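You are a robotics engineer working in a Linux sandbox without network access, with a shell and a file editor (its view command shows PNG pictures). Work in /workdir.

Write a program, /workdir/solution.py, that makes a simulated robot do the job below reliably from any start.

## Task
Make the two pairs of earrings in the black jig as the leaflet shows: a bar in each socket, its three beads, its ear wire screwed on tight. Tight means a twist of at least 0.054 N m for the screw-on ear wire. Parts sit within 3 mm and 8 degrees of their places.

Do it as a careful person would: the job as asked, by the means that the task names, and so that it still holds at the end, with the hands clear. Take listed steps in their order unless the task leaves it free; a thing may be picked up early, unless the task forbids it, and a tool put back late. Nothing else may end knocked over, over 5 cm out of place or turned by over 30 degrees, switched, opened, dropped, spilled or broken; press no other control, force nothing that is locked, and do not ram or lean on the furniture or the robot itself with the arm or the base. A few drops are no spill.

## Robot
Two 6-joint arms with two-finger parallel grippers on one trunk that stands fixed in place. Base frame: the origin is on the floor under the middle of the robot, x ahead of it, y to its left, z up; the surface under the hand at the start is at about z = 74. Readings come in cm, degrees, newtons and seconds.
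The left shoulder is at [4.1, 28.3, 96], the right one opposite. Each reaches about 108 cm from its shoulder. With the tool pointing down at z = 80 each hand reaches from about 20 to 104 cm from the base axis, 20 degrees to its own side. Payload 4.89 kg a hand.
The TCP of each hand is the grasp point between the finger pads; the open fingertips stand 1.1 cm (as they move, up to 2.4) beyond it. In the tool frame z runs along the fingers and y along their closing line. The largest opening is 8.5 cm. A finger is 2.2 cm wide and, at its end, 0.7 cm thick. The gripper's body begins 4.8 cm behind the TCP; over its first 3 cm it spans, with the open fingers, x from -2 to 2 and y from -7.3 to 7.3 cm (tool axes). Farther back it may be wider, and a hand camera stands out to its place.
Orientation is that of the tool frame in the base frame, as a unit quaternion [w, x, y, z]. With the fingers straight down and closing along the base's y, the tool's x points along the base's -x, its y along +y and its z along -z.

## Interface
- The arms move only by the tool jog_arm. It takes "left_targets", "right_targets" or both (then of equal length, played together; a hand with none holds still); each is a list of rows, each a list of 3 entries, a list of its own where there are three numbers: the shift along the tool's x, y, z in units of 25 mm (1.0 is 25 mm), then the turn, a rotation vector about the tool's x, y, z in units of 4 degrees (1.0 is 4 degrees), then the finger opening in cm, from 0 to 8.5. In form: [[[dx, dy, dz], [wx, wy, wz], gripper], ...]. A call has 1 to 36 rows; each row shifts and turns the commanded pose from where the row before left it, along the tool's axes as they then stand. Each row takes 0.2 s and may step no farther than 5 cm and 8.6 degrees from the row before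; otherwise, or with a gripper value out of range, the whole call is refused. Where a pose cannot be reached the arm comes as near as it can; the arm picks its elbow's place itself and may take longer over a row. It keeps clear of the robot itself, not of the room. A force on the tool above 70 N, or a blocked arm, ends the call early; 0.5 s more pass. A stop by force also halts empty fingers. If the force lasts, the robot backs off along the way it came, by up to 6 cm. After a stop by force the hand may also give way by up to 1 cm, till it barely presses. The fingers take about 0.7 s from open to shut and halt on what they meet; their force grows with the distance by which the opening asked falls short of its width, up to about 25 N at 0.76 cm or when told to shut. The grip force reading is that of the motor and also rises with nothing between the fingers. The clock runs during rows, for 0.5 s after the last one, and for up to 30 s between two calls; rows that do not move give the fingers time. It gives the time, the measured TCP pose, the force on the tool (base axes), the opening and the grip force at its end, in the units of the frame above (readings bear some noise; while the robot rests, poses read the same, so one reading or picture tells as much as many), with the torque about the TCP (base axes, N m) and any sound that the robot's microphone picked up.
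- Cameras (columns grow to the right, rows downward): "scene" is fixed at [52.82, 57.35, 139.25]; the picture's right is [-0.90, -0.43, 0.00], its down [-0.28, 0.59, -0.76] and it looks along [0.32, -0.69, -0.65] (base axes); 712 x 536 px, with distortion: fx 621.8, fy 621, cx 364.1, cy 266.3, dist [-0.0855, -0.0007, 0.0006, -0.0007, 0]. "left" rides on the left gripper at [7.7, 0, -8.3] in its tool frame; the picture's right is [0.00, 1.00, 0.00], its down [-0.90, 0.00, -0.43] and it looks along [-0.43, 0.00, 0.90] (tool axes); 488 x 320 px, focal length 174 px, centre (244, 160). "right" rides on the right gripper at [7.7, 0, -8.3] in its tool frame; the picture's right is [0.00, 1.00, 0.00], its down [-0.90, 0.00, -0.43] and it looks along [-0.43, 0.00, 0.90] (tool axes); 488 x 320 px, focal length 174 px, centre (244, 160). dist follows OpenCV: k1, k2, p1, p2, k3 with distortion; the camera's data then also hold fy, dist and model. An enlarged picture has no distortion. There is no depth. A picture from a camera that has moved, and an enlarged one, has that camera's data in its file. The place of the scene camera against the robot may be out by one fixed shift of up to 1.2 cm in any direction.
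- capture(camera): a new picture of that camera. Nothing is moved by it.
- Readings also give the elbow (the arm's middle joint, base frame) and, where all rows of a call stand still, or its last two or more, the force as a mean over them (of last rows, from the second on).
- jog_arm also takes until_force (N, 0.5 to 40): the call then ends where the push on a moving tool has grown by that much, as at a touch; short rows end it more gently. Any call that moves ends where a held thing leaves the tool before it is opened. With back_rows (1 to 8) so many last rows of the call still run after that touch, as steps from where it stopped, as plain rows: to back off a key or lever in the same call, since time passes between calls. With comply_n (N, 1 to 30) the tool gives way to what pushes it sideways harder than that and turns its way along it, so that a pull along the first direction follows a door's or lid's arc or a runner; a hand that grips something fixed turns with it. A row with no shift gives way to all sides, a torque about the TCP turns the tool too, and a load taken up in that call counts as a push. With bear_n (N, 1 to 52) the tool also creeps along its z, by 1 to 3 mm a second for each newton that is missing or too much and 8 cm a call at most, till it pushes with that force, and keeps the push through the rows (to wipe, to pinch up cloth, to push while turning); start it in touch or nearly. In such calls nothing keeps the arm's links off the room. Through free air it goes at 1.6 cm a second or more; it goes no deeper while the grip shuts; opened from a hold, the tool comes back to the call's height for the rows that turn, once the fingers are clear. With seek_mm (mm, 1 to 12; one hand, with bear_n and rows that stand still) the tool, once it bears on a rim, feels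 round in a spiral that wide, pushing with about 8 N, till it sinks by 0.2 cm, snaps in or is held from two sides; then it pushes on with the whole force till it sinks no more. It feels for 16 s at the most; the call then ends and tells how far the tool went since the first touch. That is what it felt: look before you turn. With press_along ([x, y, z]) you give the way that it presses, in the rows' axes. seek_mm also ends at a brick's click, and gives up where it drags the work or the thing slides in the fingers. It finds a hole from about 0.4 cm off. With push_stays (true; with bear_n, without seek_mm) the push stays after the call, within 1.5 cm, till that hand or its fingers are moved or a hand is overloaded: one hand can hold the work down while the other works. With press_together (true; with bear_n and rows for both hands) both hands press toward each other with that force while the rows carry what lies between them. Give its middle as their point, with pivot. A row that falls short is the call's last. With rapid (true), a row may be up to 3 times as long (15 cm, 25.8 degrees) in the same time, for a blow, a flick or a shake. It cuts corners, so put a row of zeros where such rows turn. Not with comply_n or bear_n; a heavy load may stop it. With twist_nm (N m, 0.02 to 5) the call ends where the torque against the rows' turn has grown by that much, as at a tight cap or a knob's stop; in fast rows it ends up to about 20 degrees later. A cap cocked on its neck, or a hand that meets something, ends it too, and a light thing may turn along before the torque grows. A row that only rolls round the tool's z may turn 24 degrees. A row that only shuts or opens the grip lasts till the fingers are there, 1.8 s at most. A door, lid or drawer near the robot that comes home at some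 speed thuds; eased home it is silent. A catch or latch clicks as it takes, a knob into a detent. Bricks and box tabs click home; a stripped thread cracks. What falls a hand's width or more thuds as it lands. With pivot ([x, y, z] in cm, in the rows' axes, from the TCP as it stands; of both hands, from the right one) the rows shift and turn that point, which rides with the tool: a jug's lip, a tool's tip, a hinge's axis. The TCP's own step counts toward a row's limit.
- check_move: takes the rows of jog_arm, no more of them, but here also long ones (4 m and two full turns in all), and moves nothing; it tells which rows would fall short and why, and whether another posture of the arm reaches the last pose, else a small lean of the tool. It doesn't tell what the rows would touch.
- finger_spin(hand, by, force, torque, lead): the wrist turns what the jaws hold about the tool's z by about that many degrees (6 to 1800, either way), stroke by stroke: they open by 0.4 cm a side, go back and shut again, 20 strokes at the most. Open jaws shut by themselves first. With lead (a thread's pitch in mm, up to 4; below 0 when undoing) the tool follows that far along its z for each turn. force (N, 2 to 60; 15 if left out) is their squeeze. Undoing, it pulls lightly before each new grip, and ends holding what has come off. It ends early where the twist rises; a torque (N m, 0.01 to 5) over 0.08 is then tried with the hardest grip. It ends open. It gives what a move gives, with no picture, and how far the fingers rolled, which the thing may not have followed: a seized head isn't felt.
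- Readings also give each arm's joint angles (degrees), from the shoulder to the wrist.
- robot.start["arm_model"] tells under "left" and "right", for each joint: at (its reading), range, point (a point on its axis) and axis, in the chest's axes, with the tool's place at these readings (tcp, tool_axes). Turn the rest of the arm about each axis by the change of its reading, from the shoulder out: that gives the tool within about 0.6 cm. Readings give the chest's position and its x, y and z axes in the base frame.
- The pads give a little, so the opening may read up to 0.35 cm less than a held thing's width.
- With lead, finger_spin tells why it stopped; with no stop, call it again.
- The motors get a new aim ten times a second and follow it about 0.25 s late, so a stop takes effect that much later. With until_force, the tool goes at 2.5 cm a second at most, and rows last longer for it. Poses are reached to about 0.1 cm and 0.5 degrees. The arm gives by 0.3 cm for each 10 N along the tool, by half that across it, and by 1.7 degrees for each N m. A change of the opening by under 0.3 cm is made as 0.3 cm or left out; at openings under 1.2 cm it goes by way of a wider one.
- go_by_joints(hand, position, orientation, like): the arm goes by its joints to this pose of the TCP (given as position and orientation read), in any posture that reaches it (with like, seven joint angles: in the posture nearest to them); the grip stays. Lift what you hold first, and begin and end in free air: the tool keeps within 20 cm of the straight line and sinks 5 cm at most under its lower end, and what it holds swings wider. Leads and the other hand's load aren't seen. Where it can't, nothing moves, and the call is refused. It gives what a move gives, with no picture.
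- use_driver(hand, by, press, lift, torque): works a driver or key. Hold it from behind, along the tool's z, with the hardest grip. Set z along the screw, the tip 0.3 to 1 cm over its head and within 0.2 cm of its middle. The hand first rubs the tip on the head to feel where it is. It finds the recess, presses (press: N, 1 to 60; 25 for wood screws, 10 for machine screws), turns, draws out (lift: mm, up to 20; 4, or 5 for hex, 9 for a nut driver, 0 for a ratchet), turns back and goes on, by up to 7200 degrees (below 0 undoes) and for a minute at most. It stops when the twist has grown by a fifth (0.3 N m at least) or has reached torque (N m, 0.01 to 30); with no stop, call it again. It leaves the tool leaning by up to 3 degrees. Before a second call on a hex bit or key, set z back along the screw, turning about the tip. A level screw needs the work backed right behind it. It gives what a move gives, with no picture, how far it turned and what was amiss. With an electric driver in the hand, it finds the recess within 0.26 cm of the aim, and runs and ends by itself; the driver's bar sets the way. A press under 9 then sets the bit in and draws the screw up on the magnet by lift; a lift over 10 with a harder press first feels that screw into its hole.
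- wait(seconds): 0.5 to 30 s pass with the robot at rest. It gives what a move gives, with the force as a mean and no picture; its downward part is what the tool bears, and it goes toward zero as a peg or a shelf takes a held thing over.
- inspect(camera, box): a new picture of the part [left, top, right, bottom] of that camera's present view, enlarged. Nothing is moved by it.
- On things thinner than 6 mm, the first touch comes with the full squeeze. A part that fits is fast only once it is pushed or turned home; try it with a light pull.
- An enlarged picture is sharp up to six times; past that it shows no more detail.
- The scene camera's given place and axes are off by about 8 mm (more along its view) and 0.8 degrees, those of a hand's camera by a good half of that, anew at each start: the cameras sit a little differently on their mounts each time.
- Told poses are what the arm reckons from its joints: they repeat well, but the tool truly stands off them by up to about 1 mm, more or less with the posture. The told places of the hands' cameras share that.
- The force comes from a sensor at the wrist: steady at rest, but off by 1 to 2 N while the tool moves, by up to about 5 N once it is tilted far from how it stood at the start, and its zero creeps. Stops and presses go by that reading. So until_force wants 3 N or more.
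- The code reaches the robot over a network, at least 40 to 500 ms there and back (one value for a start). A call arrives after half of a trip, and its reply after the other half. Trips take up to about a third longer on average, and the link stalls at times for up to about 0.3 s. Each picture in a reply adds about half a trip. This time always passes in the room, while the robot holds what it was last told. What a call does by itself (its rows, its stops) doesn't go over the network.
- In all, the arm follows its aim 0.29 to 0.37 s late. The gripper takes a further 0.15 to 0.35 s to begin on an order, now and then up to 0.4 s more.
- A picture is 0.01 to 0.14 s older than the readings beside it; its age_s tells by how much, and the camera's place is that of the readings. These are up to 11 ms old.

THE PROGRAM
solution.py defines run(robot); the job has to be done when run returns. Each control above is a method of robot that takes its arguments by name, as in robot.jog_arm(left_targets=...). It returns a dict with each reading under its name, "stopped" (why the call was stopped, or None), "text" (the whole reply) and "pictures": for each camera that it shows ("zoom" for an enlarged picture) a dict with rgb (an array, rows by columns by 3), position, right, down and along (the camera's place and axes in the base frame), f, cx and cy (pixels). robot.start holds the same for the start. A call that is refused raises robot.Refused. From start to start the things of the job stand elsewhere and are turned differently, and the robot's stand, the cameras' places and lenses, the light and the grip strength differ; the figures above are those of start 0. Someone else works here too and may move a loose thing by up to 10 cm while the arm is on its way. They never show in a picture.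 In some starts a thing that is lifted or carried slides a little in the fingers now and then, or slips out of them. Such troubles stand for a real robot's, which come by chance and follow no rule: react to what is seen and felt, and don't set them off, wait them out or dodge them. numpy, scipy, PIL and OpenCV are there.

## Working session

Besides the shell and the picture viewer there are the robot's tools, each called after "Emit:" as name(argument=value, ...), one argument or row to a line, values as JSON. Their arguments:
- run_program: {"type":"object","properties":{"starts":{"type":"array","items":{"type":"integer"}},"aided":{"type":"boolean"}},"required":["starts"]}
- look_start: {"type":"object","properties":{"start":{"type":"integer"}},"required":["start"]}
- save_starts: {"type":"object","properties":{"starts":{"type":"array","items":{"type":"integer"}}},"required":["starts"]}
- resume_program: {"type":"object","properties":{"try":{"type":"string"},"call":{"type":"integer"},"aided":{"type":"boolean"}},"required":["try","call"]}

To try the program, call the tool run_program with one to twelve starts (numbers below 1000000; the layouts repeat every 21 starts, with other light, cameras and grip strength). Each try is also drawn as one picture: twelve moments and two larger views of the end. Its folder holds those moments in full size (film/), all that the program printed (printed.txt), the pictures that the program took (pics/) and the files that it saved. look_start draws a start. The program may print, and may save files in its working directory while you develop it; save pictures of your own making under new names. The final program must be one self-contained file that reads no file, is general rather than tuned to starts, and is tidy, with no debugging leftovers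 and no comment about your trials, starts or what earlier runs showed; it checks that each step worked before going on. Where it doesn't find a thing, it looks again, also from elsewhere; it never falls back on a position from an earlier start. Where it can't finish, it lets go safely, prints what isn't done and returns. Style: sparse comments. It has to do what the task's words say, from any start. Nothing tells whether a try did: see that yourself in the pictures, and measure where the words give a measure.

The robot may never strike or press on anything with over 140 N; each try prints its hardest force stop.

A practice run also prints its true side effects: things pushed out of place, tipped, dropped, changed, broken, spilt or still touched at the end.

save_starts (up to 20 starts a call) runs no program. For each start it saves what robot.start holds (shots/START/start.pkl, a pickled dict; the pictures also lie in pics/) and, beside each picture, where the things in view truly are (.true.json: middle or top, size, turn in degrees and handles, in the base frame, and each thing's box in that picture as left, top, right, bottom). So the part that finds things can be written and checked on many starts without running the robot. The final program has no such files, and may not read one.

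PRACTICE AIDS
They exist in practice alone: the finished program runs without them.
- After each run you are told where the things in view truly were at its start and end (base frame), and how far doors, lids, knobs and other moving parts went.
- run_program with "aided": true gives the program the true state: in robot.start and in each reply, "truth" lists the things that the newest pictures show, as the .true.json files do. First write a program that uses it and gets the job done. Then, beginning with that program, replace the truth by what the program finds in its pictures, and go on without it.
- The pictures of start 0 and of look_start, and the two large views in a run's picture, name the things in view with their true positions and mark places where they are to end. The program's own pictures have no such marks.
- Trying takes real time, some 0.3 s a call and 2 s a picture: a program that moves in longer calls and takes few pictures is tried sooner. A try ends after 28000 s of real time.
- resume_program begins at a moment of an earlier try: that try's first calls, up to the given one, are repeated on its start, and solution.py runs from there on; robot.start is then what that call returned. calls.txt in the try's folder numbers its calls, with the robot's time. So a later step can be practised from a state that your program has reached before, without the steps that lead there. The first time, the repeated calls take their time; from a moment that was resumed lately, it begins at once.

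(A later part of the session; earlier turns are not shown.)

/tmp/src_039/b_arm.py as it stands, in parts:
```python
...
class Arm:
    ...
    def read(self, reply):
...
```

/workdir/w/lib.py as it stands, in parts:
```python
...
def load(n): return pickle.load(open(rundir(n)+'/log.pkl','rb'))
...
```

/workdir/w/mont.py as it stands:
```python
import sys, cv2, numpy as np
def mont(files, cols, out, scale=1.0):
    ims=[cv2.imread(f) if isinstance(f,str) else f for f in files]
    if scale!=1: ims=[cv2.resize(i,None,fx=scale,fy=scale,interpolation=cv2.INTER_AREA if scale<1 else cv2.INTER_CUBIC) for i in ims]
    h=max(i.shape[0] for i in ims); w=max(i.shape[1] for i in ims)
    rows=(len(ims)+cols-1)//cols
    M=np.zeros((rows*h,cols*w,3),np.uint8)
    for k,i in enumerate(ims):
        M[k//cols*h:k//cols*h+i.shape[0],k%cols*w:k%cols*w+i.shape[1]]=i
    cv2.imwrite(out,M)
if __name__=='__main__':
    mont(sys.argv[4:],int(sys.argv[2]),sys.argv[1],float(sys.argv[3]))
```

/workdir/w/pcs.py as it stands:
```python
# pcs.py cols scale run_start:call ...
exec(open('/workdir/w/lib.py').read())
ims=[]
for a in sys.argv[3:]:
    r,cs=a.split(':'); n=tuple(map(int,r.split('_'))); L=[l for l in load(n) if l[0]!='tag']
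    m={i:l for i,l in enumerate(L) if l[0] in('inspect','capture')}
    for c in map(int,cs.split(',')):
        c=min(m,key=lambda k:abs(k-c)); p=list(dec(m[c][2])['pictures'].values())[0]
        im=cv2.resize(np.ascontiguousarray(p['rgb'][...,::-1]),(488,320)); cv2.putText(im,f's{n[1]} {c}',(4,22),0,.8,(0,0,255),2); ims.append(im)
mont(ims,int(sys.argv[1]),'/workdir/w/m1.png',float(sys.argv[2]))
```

```bash
cd /workdir; cat > w/t4.py <<'E'
exec(open('/workdir/w/lib.py').read())
for n in [(39,46),(39,60),(39,61),(39,54),(39,57),(39,50),(39,51),(38,27),(38,26),(38,16),(38,23)]:
    L=[l for l in load(n) if l[0]!='tag']
    for i,(name,kw,d) in enumerate(L):
        if 'held thing left' in str(d.get('stopped')):
            arm='left' if 'left_targets' in kw else 'right'; j=i-1
            while L[j][0]=='inspect': j-=1
            p=L[j][2]
            print(n,i,d['stopped'][8:17],len(kw[arm+'_targets']),'rows dt %.1f'%(d['time_s']-p['time_s']),'moved',np.array(d[arm+'_position'])-p[arm+'_position'],'z',d[arm+'_position'][2],'open',p[arm+'_opening'],d[arm+'_opening'],'F',p[arm+'_grip_force'],p[arm+'_wrist_force'],[l[:50] for l in d['text'].splitlines() if 'sound' in l.lower() or 'hear' in l.lower()])
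E
python3 w/t4.py; awk '$1>=132 && $1<=300' runs/039_start54/notes.txt | cut -c1-150 | head -70
```

```text
(39, 46) 135 in row 1  1 rows dt 1.2 moved [-0.01  0.01  3.6 ] z 83.83 open 0.21 0.0 F 31.6 [-0.4, -0.4, 0.2] []
(39, 46) 147 in row 6  16 rows dt 1.7 moved [-1.22 -2.45  4.14] z 87.99 open 0.21 0.0 F 31.1 [-0.7, -0.1, 0.0] []
(39, 46) 309 in row 8  10 rows dt 2.2 moved [13.53 -3.56  7.02] z 87.22 open 1.16 0.0 F 37.7 [-0.4, -1.0, -0.3] ['heard: thud']
(39, 60) 103 in row 11 11 rows dt 2.7 moved [ -5.62 -11.39  -0.9 ] z 82.81 open 0.21 0.0 F 19.2 [0.2, -0.2, -0.5] []
(39, 61) 104 in row 1  1 rows dt 1.1 moved [ 0.03 -0.04  3.59] z 83.79 open 0.2 0.0 F 23.6 [0.7, 0.6, 0.1] []
(39, 61) 140 in row 1  1 rows dt 1.1 moved [-0.09 -0.02  3.55] z 83.77 open 0.2 0.0 F 23.6 [0.4, 1.4, 0.0] []
(39, 54) 132 in row 1  11 rows dt 0.9 moved [0.01 0.   0.76] z 84.42 open 0.0 0.0 F 12.7 [0.8, 0.3, 0.3] []
(39, 54) 163 in row 10 25 rows dt 3.1 moved [-0.53  1.34  0.  ] z 79.95 open 0.19 0.0 F 29.7 [-0.6, 0.3, 0.3] []
(39, 57) 106 in row 2  2 rows dt 1.5 moved [0.   0.07 3.55] z 83.86 open 0.2 0.0 F 27.8 [0.1, 0.3, -0.5] []
(39, 57) 441 in row 14 23 rows dt 3.5 moved [5.85 3.51 5.05] z 85.27 open 1.16 0.0 F 34.1 [0.5, -0.7, -1.7] []
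(39, 50) 483 in row 15 15 rows dt 3.8 moved [  4.22 -14.91  -0.23] z 79.71 open 1.2 0.0 F 29.1 [0.7, 0.4, 0.3] []
(39, 50) 498 in row 1  1 rows dt 1.0 moved [-0.1  -0.07  1.96] z 79.87 open 1.13 0.0 F 28.4 [-0.6, 3.1, 12.3] []
(39, 51) 745 in row 10 12 rows dt 3.0 moved [ -3.34 -10.6   -0.03] z 80.03 open 1.2 0.0 F 35.6 [0.2, -0.9, -0.1] []
(38, 27) 125 in row 1  11 rows dt 0.8 moved [-0.01 -0.01  0.03] z 83.93 open 0.0 0.0 F 23.6 [0.0, -0.3, -0.4] []
(38, 26) 161 in row 2  2 rows dt 1.5 moved [-0.02 -0.01  3.61] z 83.64 open 0.2 0.0 F 15.7 [0.1, -0.3, 0.3] []
(38, 16) 160 in row 1  1 rows dt 1.2 moved [-0.06 -0.07  3.58] z 83.73 open 0.2 0.0 F 22.8 [0.3, 0.4, 0.0] []
(38, 23) 388 in row 20 28 rows dt 4.8 moved [6.45 1.23 7.01] z 87.12 open 1.48 0.0 F 37.4 [1.4, -2.3, -0.3] []
(38, 23) 526 in row 9  14 rows dt 2.6 moved [ 9.22 14.82  4.99] z 85.27 open 1.48 0.0 F 37.1 [0.9, -1.0, -0.1] []
(38, 23) 692 in row 21 28 rows dt 5.0 moved [6.66 2.41 4.99] z 85.23 open 1.18 0.0 F 36.6 [0.1, -0.1, -1.2] []
132 TROUBLE bar 1 <run_path>.Trouble: the hand was stopped on its way stopped in row 1 (left hand): the held thing left the tool; the commanded pose i
137   ex bar 0.8 [ 5.64 13.31 -0.87] 22 True
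137 plan bar 1 right [ 5.64 13.31 -0.87] lies 22 tilt -6 [ 0.48 -0.    3.41] 1.5 0.9 (-66, 16) t 196.0
140   re bar 0.8 [ 0.03 -0.    0.  ] 0
143 grip bar right 0.19 [-0.03 -0.01  0.01]
146   re bar 0.36 [ 0.03  0.01 -0.01] 0
146 held 0.36 [0.   0.04 0.01] [0.04 0.03]
147   socket 0.52 [ 0.02  0.04 -0.01]
147 LAY DOWN bar 1
156   ex bar 0.69 [-12.25  -0.92  -1.1 ] 94 False
156 plan bar 1 right [-12.25  -0.92  -1.1 ] lies 94 tilt 0 [1.7  0.   1.93] 1.5 1.0 None t 256.1
158   re bar 0.77 [-0.01 -0.06  0.01] 0
161 grip bar right 0.19 [ 0.01 -0.03  0.05]
162 LAY DOWN bar 1
163 TROUBLE bar 1 <run_path>.Trouble: the hand was stopped on its way stopped in row 10 (right hand): the held thing left the tool; the commanded pose
168   ex bar 0.81 [-12.73  -0.95  -1.12] 95 False
168 plan bar 1 right [-12.73  -0.95  -1.12] lies 95 tilt 0 [1.69 0.   1.91] 1.5 1.0 None t 274.4
170   re bar 0.77 [ 0.04 -0.07  0.01] 0
173 grip bar right 0.19 [-0.03  0.02  0.05]
174 LAY DOWN bar 1
183   ex bar 0.85 [-9.41 -3.07 -1.07] 96 False
183 plan bar 1 right [-9.41 -3.07 -1.07] lies 96 tilt 0 [-1.69 -0.    1.89] 1.5 1.0 None t 302.4
185   re bar 0.85 [ 0.02  0.02 -0.01] 0
188 grip bar right 0.19 [ 0.03 -0.    0.04]
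189 LAY DOWN bar 1
198   ex bar 0.99 [-9.54 -3.02 -1.04] 97 False
198 plan bar 1 right [-9.54 -3.02 -1.04] lies 97 tilt 45 [-0.54  0.    3.23] 1.5 8.3 (-150, 52) t 326.9
200   re bar 0.78 [ 0.02  0.03 -0.02] 0
204 grip bar right 0.19 [-0.03 -0.06 -0.03]
207   re bar 0.26 [-0.08 -0.02  0.04] 0
207 held 0.26 [-0.01 -0.02 -0.09] [0.01 0.01]
208   socket 0.01 [ 0.34 -0.33  0.01]
208 LAY DOWN bar 1
223 leaflet [15.4   1.2  -2.48] 5.600000000000005 0.99
228   ex bar 0.89 [-11.92  -6.01  -1.05] 97 False
228 plan bar 1 right [-11.92  -6.01  -1.05] lies 97 tilt 45 [-0.53 -0.    3.24] 1.5 8.7 (-150, 52) t 390.1
230   re bar 0.77 [ 0.01  0.04 -0.03] 0
233 grip bar right 0.19 [-0.04  0.05  0.02]
236   re bar 0.24 [-0.1  -0.05  0.06] 0
236 held 0.24 [-0.02 -0.01 -0.13] [-0.01  0.04]
237   socket 0.05 [ 0.23 -0.41 -0.  ]
237 LAY DOWN bar 1
252 leaflet [15.4   1.2  -2.48] 5.600000000000005 0.99
257   ex bar 0.86 [-11.87  -6.07  -1.05] 96 False
257 plan bar 1 right [-11.87  -6.07  -1.05] lies 96 tilt 0 [-1.69  0.    1.87] 1.5 1.0 None t 453.1
259   re bar 0.86 [-0.01  0.05 -0.01] 0
262 grip bar right 0.19 [-0.02  0.03 -0.02]
263 LAY DOWN bar 1
272   ex bar 0.96 [-9.48 -3.1  -1.02] 97 False
272 plan bar 1 right [-9.48 -3.1  -1.02] lies 97 tilt 45 [-0.54  0.    3.23] 1.5 8.2 (-150, 52) t 476.5
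274   re bar 0.78 [-0.01  0.09 -0.07] 0
277 grip bar right 0.19 [-0.03  0.01  0.05]
280   re bar 0.24 [-0.14 -0.08  0.09] 0
280 held 0.24 [-0.03  0.   -0.18] [-0.01  0.01]
281   socket 0.04 [ 0.29 -0.18  0.01]
281 LAY DOWN bar 1
296 leaflet [15.4   1.2  -2.48] 5.600000000000005 0.99
```

```bash
cd /workdir; awk '$1>=100' runs/039_start60/notes.txt | grep -v -E 'push|held|socket|grip' | cut -c1-130 | tail -32;  python3 w/pcs.py 3 1 39_54:146,207,208 39_60:252,254,256,258,260,104
```

```text
240 spot [ 4.7 18. ] None None
244   ex bar 0.37 [ 5.48 13.55 -1.16] 10 True
244   ex rondelle 0.73 [ 5.37 13.32 -1.45] 0 True
244   ex wire 0.56 [ 5.45 13.57 -1.44] 0 True
248   ex bar 0.32 [ 5.5  13.56 -1.24] 0 True
248   ex rondelle 0.6 [ 5.58 13.5  -1.48] 0 True
248   ex wire 0.4 [ 5.57 13.52 -1.34] 0 True
248 spot [ 4.9 13.9] None None
252   ex bar 0.33 [ 5.33 13.38 -1.32] 0 True
252   ex rondelle 0.66 [ 5.35 13.33 -1.42] 0 True
252   ex wire 0.47 [ 5.5  13.55 -1.22] 0 True
252 spot [ 5.9 13. ] None None
256   ex bar 0.75 [-0.01  6.6   0.13] 0 True
256 spot [0.9 8. ] None bar
260   ex rondelle 0.48 [3.09 7.52 0.29] 90 False
260   ex wire 0.53 [1.03 7.5  0.24] 64 True
260 spot [2.  7.7] None None
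260 Traceback (most recent call last):
  File "solution.py", line 1526, in run
    assemble(bench)
    ~~~~~~~~^^^^^^^
  File "solution.py", line 1499, in assemble
    ~~~~~~~~^^^^^^^^^^^^^^^
  File "solution.py", line 1312, in add_part
    drag(bench, part)
    ~~~~^^^^^^^^^^^^^
  File "solution.py", line 1155, in drag
    arm, pose, way = dragging(bench, part)
                     ~~~~~~~~^^^^^^^^^^^^^
  File "solution.py", line 1066, in dragging
    raise LookupError(f'the {part.name} cannot be grasped')
LookupError: the bar cannot be grasped
```

View /workdir/w/m1.png

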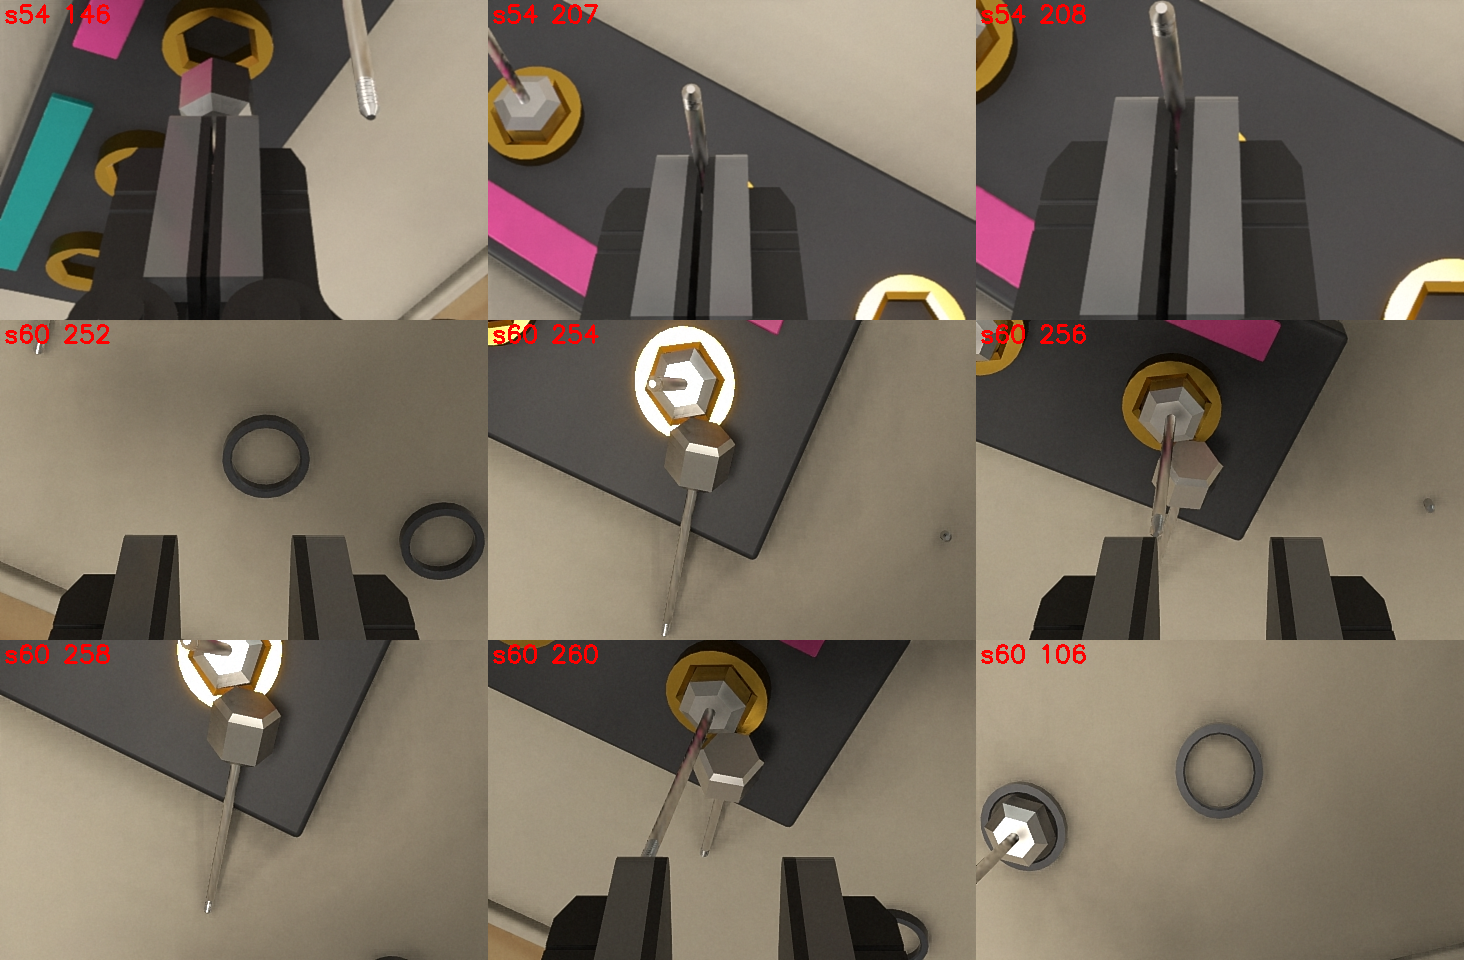

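```bash
cd /workdir; awk '$1>=704 && $1<=800' runs/039_start49/notes.txt | cut -c1-130 | grep -v -E '  push' | head -70;  python3 w/pcs.py 4 .75 39_49:719,720,725,729,735,737,739,741,781,783,785,793
```

```text
704   re wire 0.83 [ 0.03 -0.11 -0.01] 0
709   ex wire 0.82 [-9.69  3.22 -1.12] 88 False
709 plan wire 3 left [-9.69  3.22 -1.12] lies 88 tilt -36 [-0.8   0.    2.06] 2.5 4.4 (-16, 52) t 1260.4
711   re wire 0.89 [ 0.06 -0.   -0.  ] 0
716 grip wire left 1.2 [-0.   -0.06 -0.  ]
719   re wire 0.82 [ 0.02 -0.1  -0.05] 0
719 held 0.82 [ 0.01 -0.09  0.07] [-0.    0.05]
720   re teal 0.68 [-0.03 -0.02 -0.04] 0
723 push wire True 0.3 [0.03 0.01] [-3.3  -0.31  1.4 ]
725   re wire 0.83 [-0.04 -0.03  0.03] 0
725 held 0.83 [-0.01 -0.04 -0.04] [0.   0.06]
727 push wire True 0.34 [ 0.15 -0.06] [-3.8  -0.42  1.3 ]
729   re wire 0.83 [ 0.01 -0.03 -0.01] 0
729 held 0.83 [ 0.   -0.03  0.01] [0.01 0.04]
731 push wire True -0.16 [-0.18 -0.01] [-4.   -1.12  1.4 ]
736   re wire 0.3 [0.31 0.34 0.33] 0
738   re wire 0.39 [-0.67 -0.05 -0.1 ] 0
740   re wire 0.27 [-0.34 -0.42 -0.09] 0
742   re wire 0.4 [-0.31  0.63 -0.1 ] 0
742 TROUBLE wire 3 <run_path>.Trouble: the wire did not stay in its place None 2.76
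746   ex wire 0.1 [-10.29   3.99  -1.32] 0 False
746   ex rondelle 0.1 [-10.16   4.03  -1.3 ] 0 False
783   ex wire 0.76 [-1.46 -6.15  0.24] 70 True
783 spot [-2.2 -6. ] None wire
783 spot [-2.3 -7.6] teal teal
783 plan wire 3 right [-1.46 -6.15  0.24] lies 70 tilt -36 [1.08 0.47 3.74] 1.9500000000000002 6.1 None t 1374.3
785   re wire 0.81 [0.07 0.04 0.  ] 0
788 grip wire right 0.12 [-0.11 -0.02  0.16]
789 LAY DOWN wire 3
789 TROUBLE wire 3 <run_path>.Trouble: the hand has no clear way None 0.08
790 TROUBLE outer  ~~~~~~~~^^^^^^^^^^^^^^^
798   ex wire 0.53 [-1.4  -5.87  0.1 ] 0 True
798   ex rondelle 0.61 [-1.4  -5.84  0.34] 53 True
798 spot [-2.1 -5.8] None None
```

View /workdir/w/m1.png

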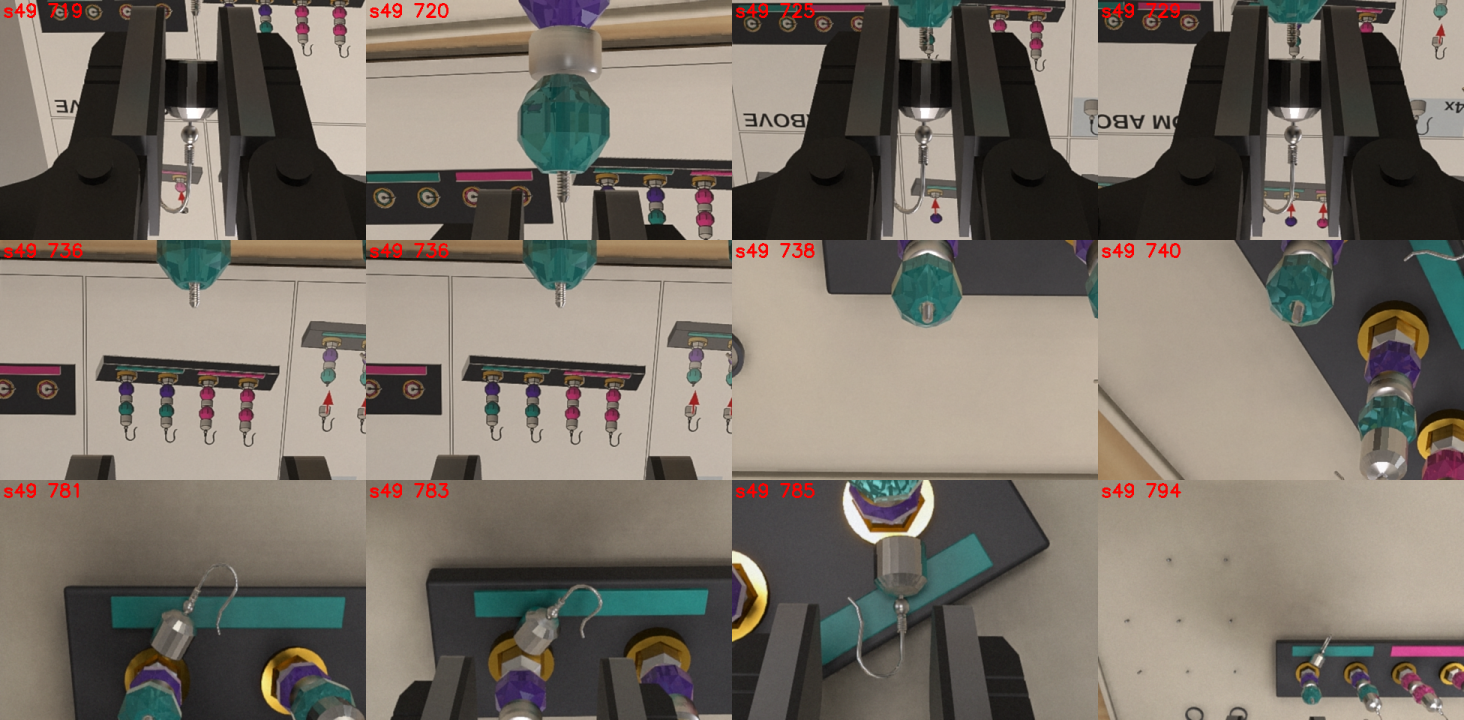

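```bash
cd /workdir; python3 - <<'E'
import re,glob,collections,numpy as np
rows=[]
for d in sorted(glob.glob('runs/03[6-9]_*')):
    cur=None
    for l in open(d+'/notes.txt'):
        w=l.split()
        if len(w)>2 and w[1]=='plan':
            m=re.search(r'\((-?\d+), (\d+)\) t',l); cur=[]
            if w[2]=='wire' and m: rows.append((d[5:],w[0],w[4],int(m[1]),int(m[2]),re.search(r'tilt (-?\d+)',l)[1],cur))
        elif len(w)>4 and w[1]=='push' and w[2]=='wire': cur.append(float(w[4]))
rows=[r for r in rows if r[-1]]
for lo,hi in((0,20),(20,47),(47,61)):
    R=[r for r in rows if lo<=r[4]<hi]
    print('lean',lo,hi,sorted(collections.Counter(len(r[-1]) for r in R).items()),'final',np.percentile([r[-1][-1] for r in R],[0,3,10,50,90,100]).round(2) if R else '')
for arm in('left','right'): print(arm,sorted(collections.Counter(len(r[-1]) for r in rows if r[2]==arm and r[4]>40).items()))
print([(r[0],r[1],r[4],r[-1]) for r in rows if r[-1][-1]<0.02 or r[-1][-1]>.2])
print(sorted(x for r in rows for x in r[-1][:-1]))
E
awk '$1>=147 && $1<=260' runs/039_start46/notes.txt | grep -E 'plan|held|socket|push bar|spot' | cut -c1-130
```

```text
lean 0 20 [(1, 8)] final [0.02 0.03 0.06 0.11 0.12 0.12]
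lean 20 47 [(1, 7)] final [0.06 0.06 0.07 0.11 0.14 0.15]
lean 47 61 [(1, 51), (2, 13), (3, 2), (5, 1), (6, 1)] final [-0.16  0.06  0.07  0.1   0.14  0.2 ]
left [(1, 23), (2, 5), (3, 2)]
right [(1, 32), (2, 8), (5, 1), (6, 1)]
[('039_start49', '709', 52, [0.3, 0.34, -0.16])]
[0.24, 0.28, 0.28, 0.3, 0.31, 0.31, 0.31, 0.32, 0.32, 0.32, 0.33, 0.33, 0.33, 0.34, 0.34, 0.34, 0.34, 0.34, 0.34, 0.35, 0.35, 0.35, 0.36, 0.36, 0.36, 0.4]
147 TROUBLE bar 1 <run_path>.Trouble: the hand was stopped on its way stopped in row 6 (left hand): the held thing left the tool; 
152 plan bar 1 left [ 5.54 13.46 -1.2 ] lies 0 tilt 0 [-0.   -0.    4.78] 1.5 1.1 (-15, 0) t 196.8
160 held 0.72 [-0.01  0.04 -0.06] [0.04 0.19]
161   socket 0.56 [ 0.03 -0.03  0.01]
163 push bar True -0.01 [ 0.07 -0.  ] [ 0.5 -0.7  1.7]
171 plan bar 2 right [  5.53 -13.51  -1.13] lies 0 tilt 0 [-0.    0.01  4.78] 1.5 1.1 (15, 0) t 228.7
179 held 0.88 [ 0.   -0.08  0.02] [ 0.07 -0.39]
180   socket 0.58 [-0.02 -0.02 -0.  ]
182 push bar True -0.02 [-0.03  0.02] [0.3 0.1 0.7]
189 plan bar 3 right [  5.55 -18.12  -1.12] lies 0 tilt 0 [-0.    0.    4.78] 1.5 1.0 (15, 0) t 253.5
197 held 0.86 [-0.   -0.08 -0.02] [ 0.05 -0.37]
198   socket 0.48 [-0.02 -0.05 -0.  ]
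200 push bar True 0.05 [-0.01 -0.  ] [0.3 0.4 0.8]
208 plan pink 0 left [-11.88  28.33  -1.7 ] lies 0 tilt 0 [0.8  0.   1.78] 2.4 1.7 (-45, 0) t 281.9
216 held 0.77 [0.03 0.06 0.19] [-0.03 -0.  ]
227 plan pink 1 left [-14.96  11.81  -0.9 ] lies 0 tilt 0 [0.5  0.   1.78] 2.8 1.1 (-46, 0) t 313.7
235 held 0.73 [0.02 0.04 0.09] [-0.02  0.02]
247 plan purple 2 right [-10.19 -14.87  -0.89] lies 0 tilt 0 [0.   0.   1.78] 2.8 0.8 (45, 0) t 344.8
257 held 0.76 [-0.01 -0.08 -0.06] [ 0.25 -3.84]
```

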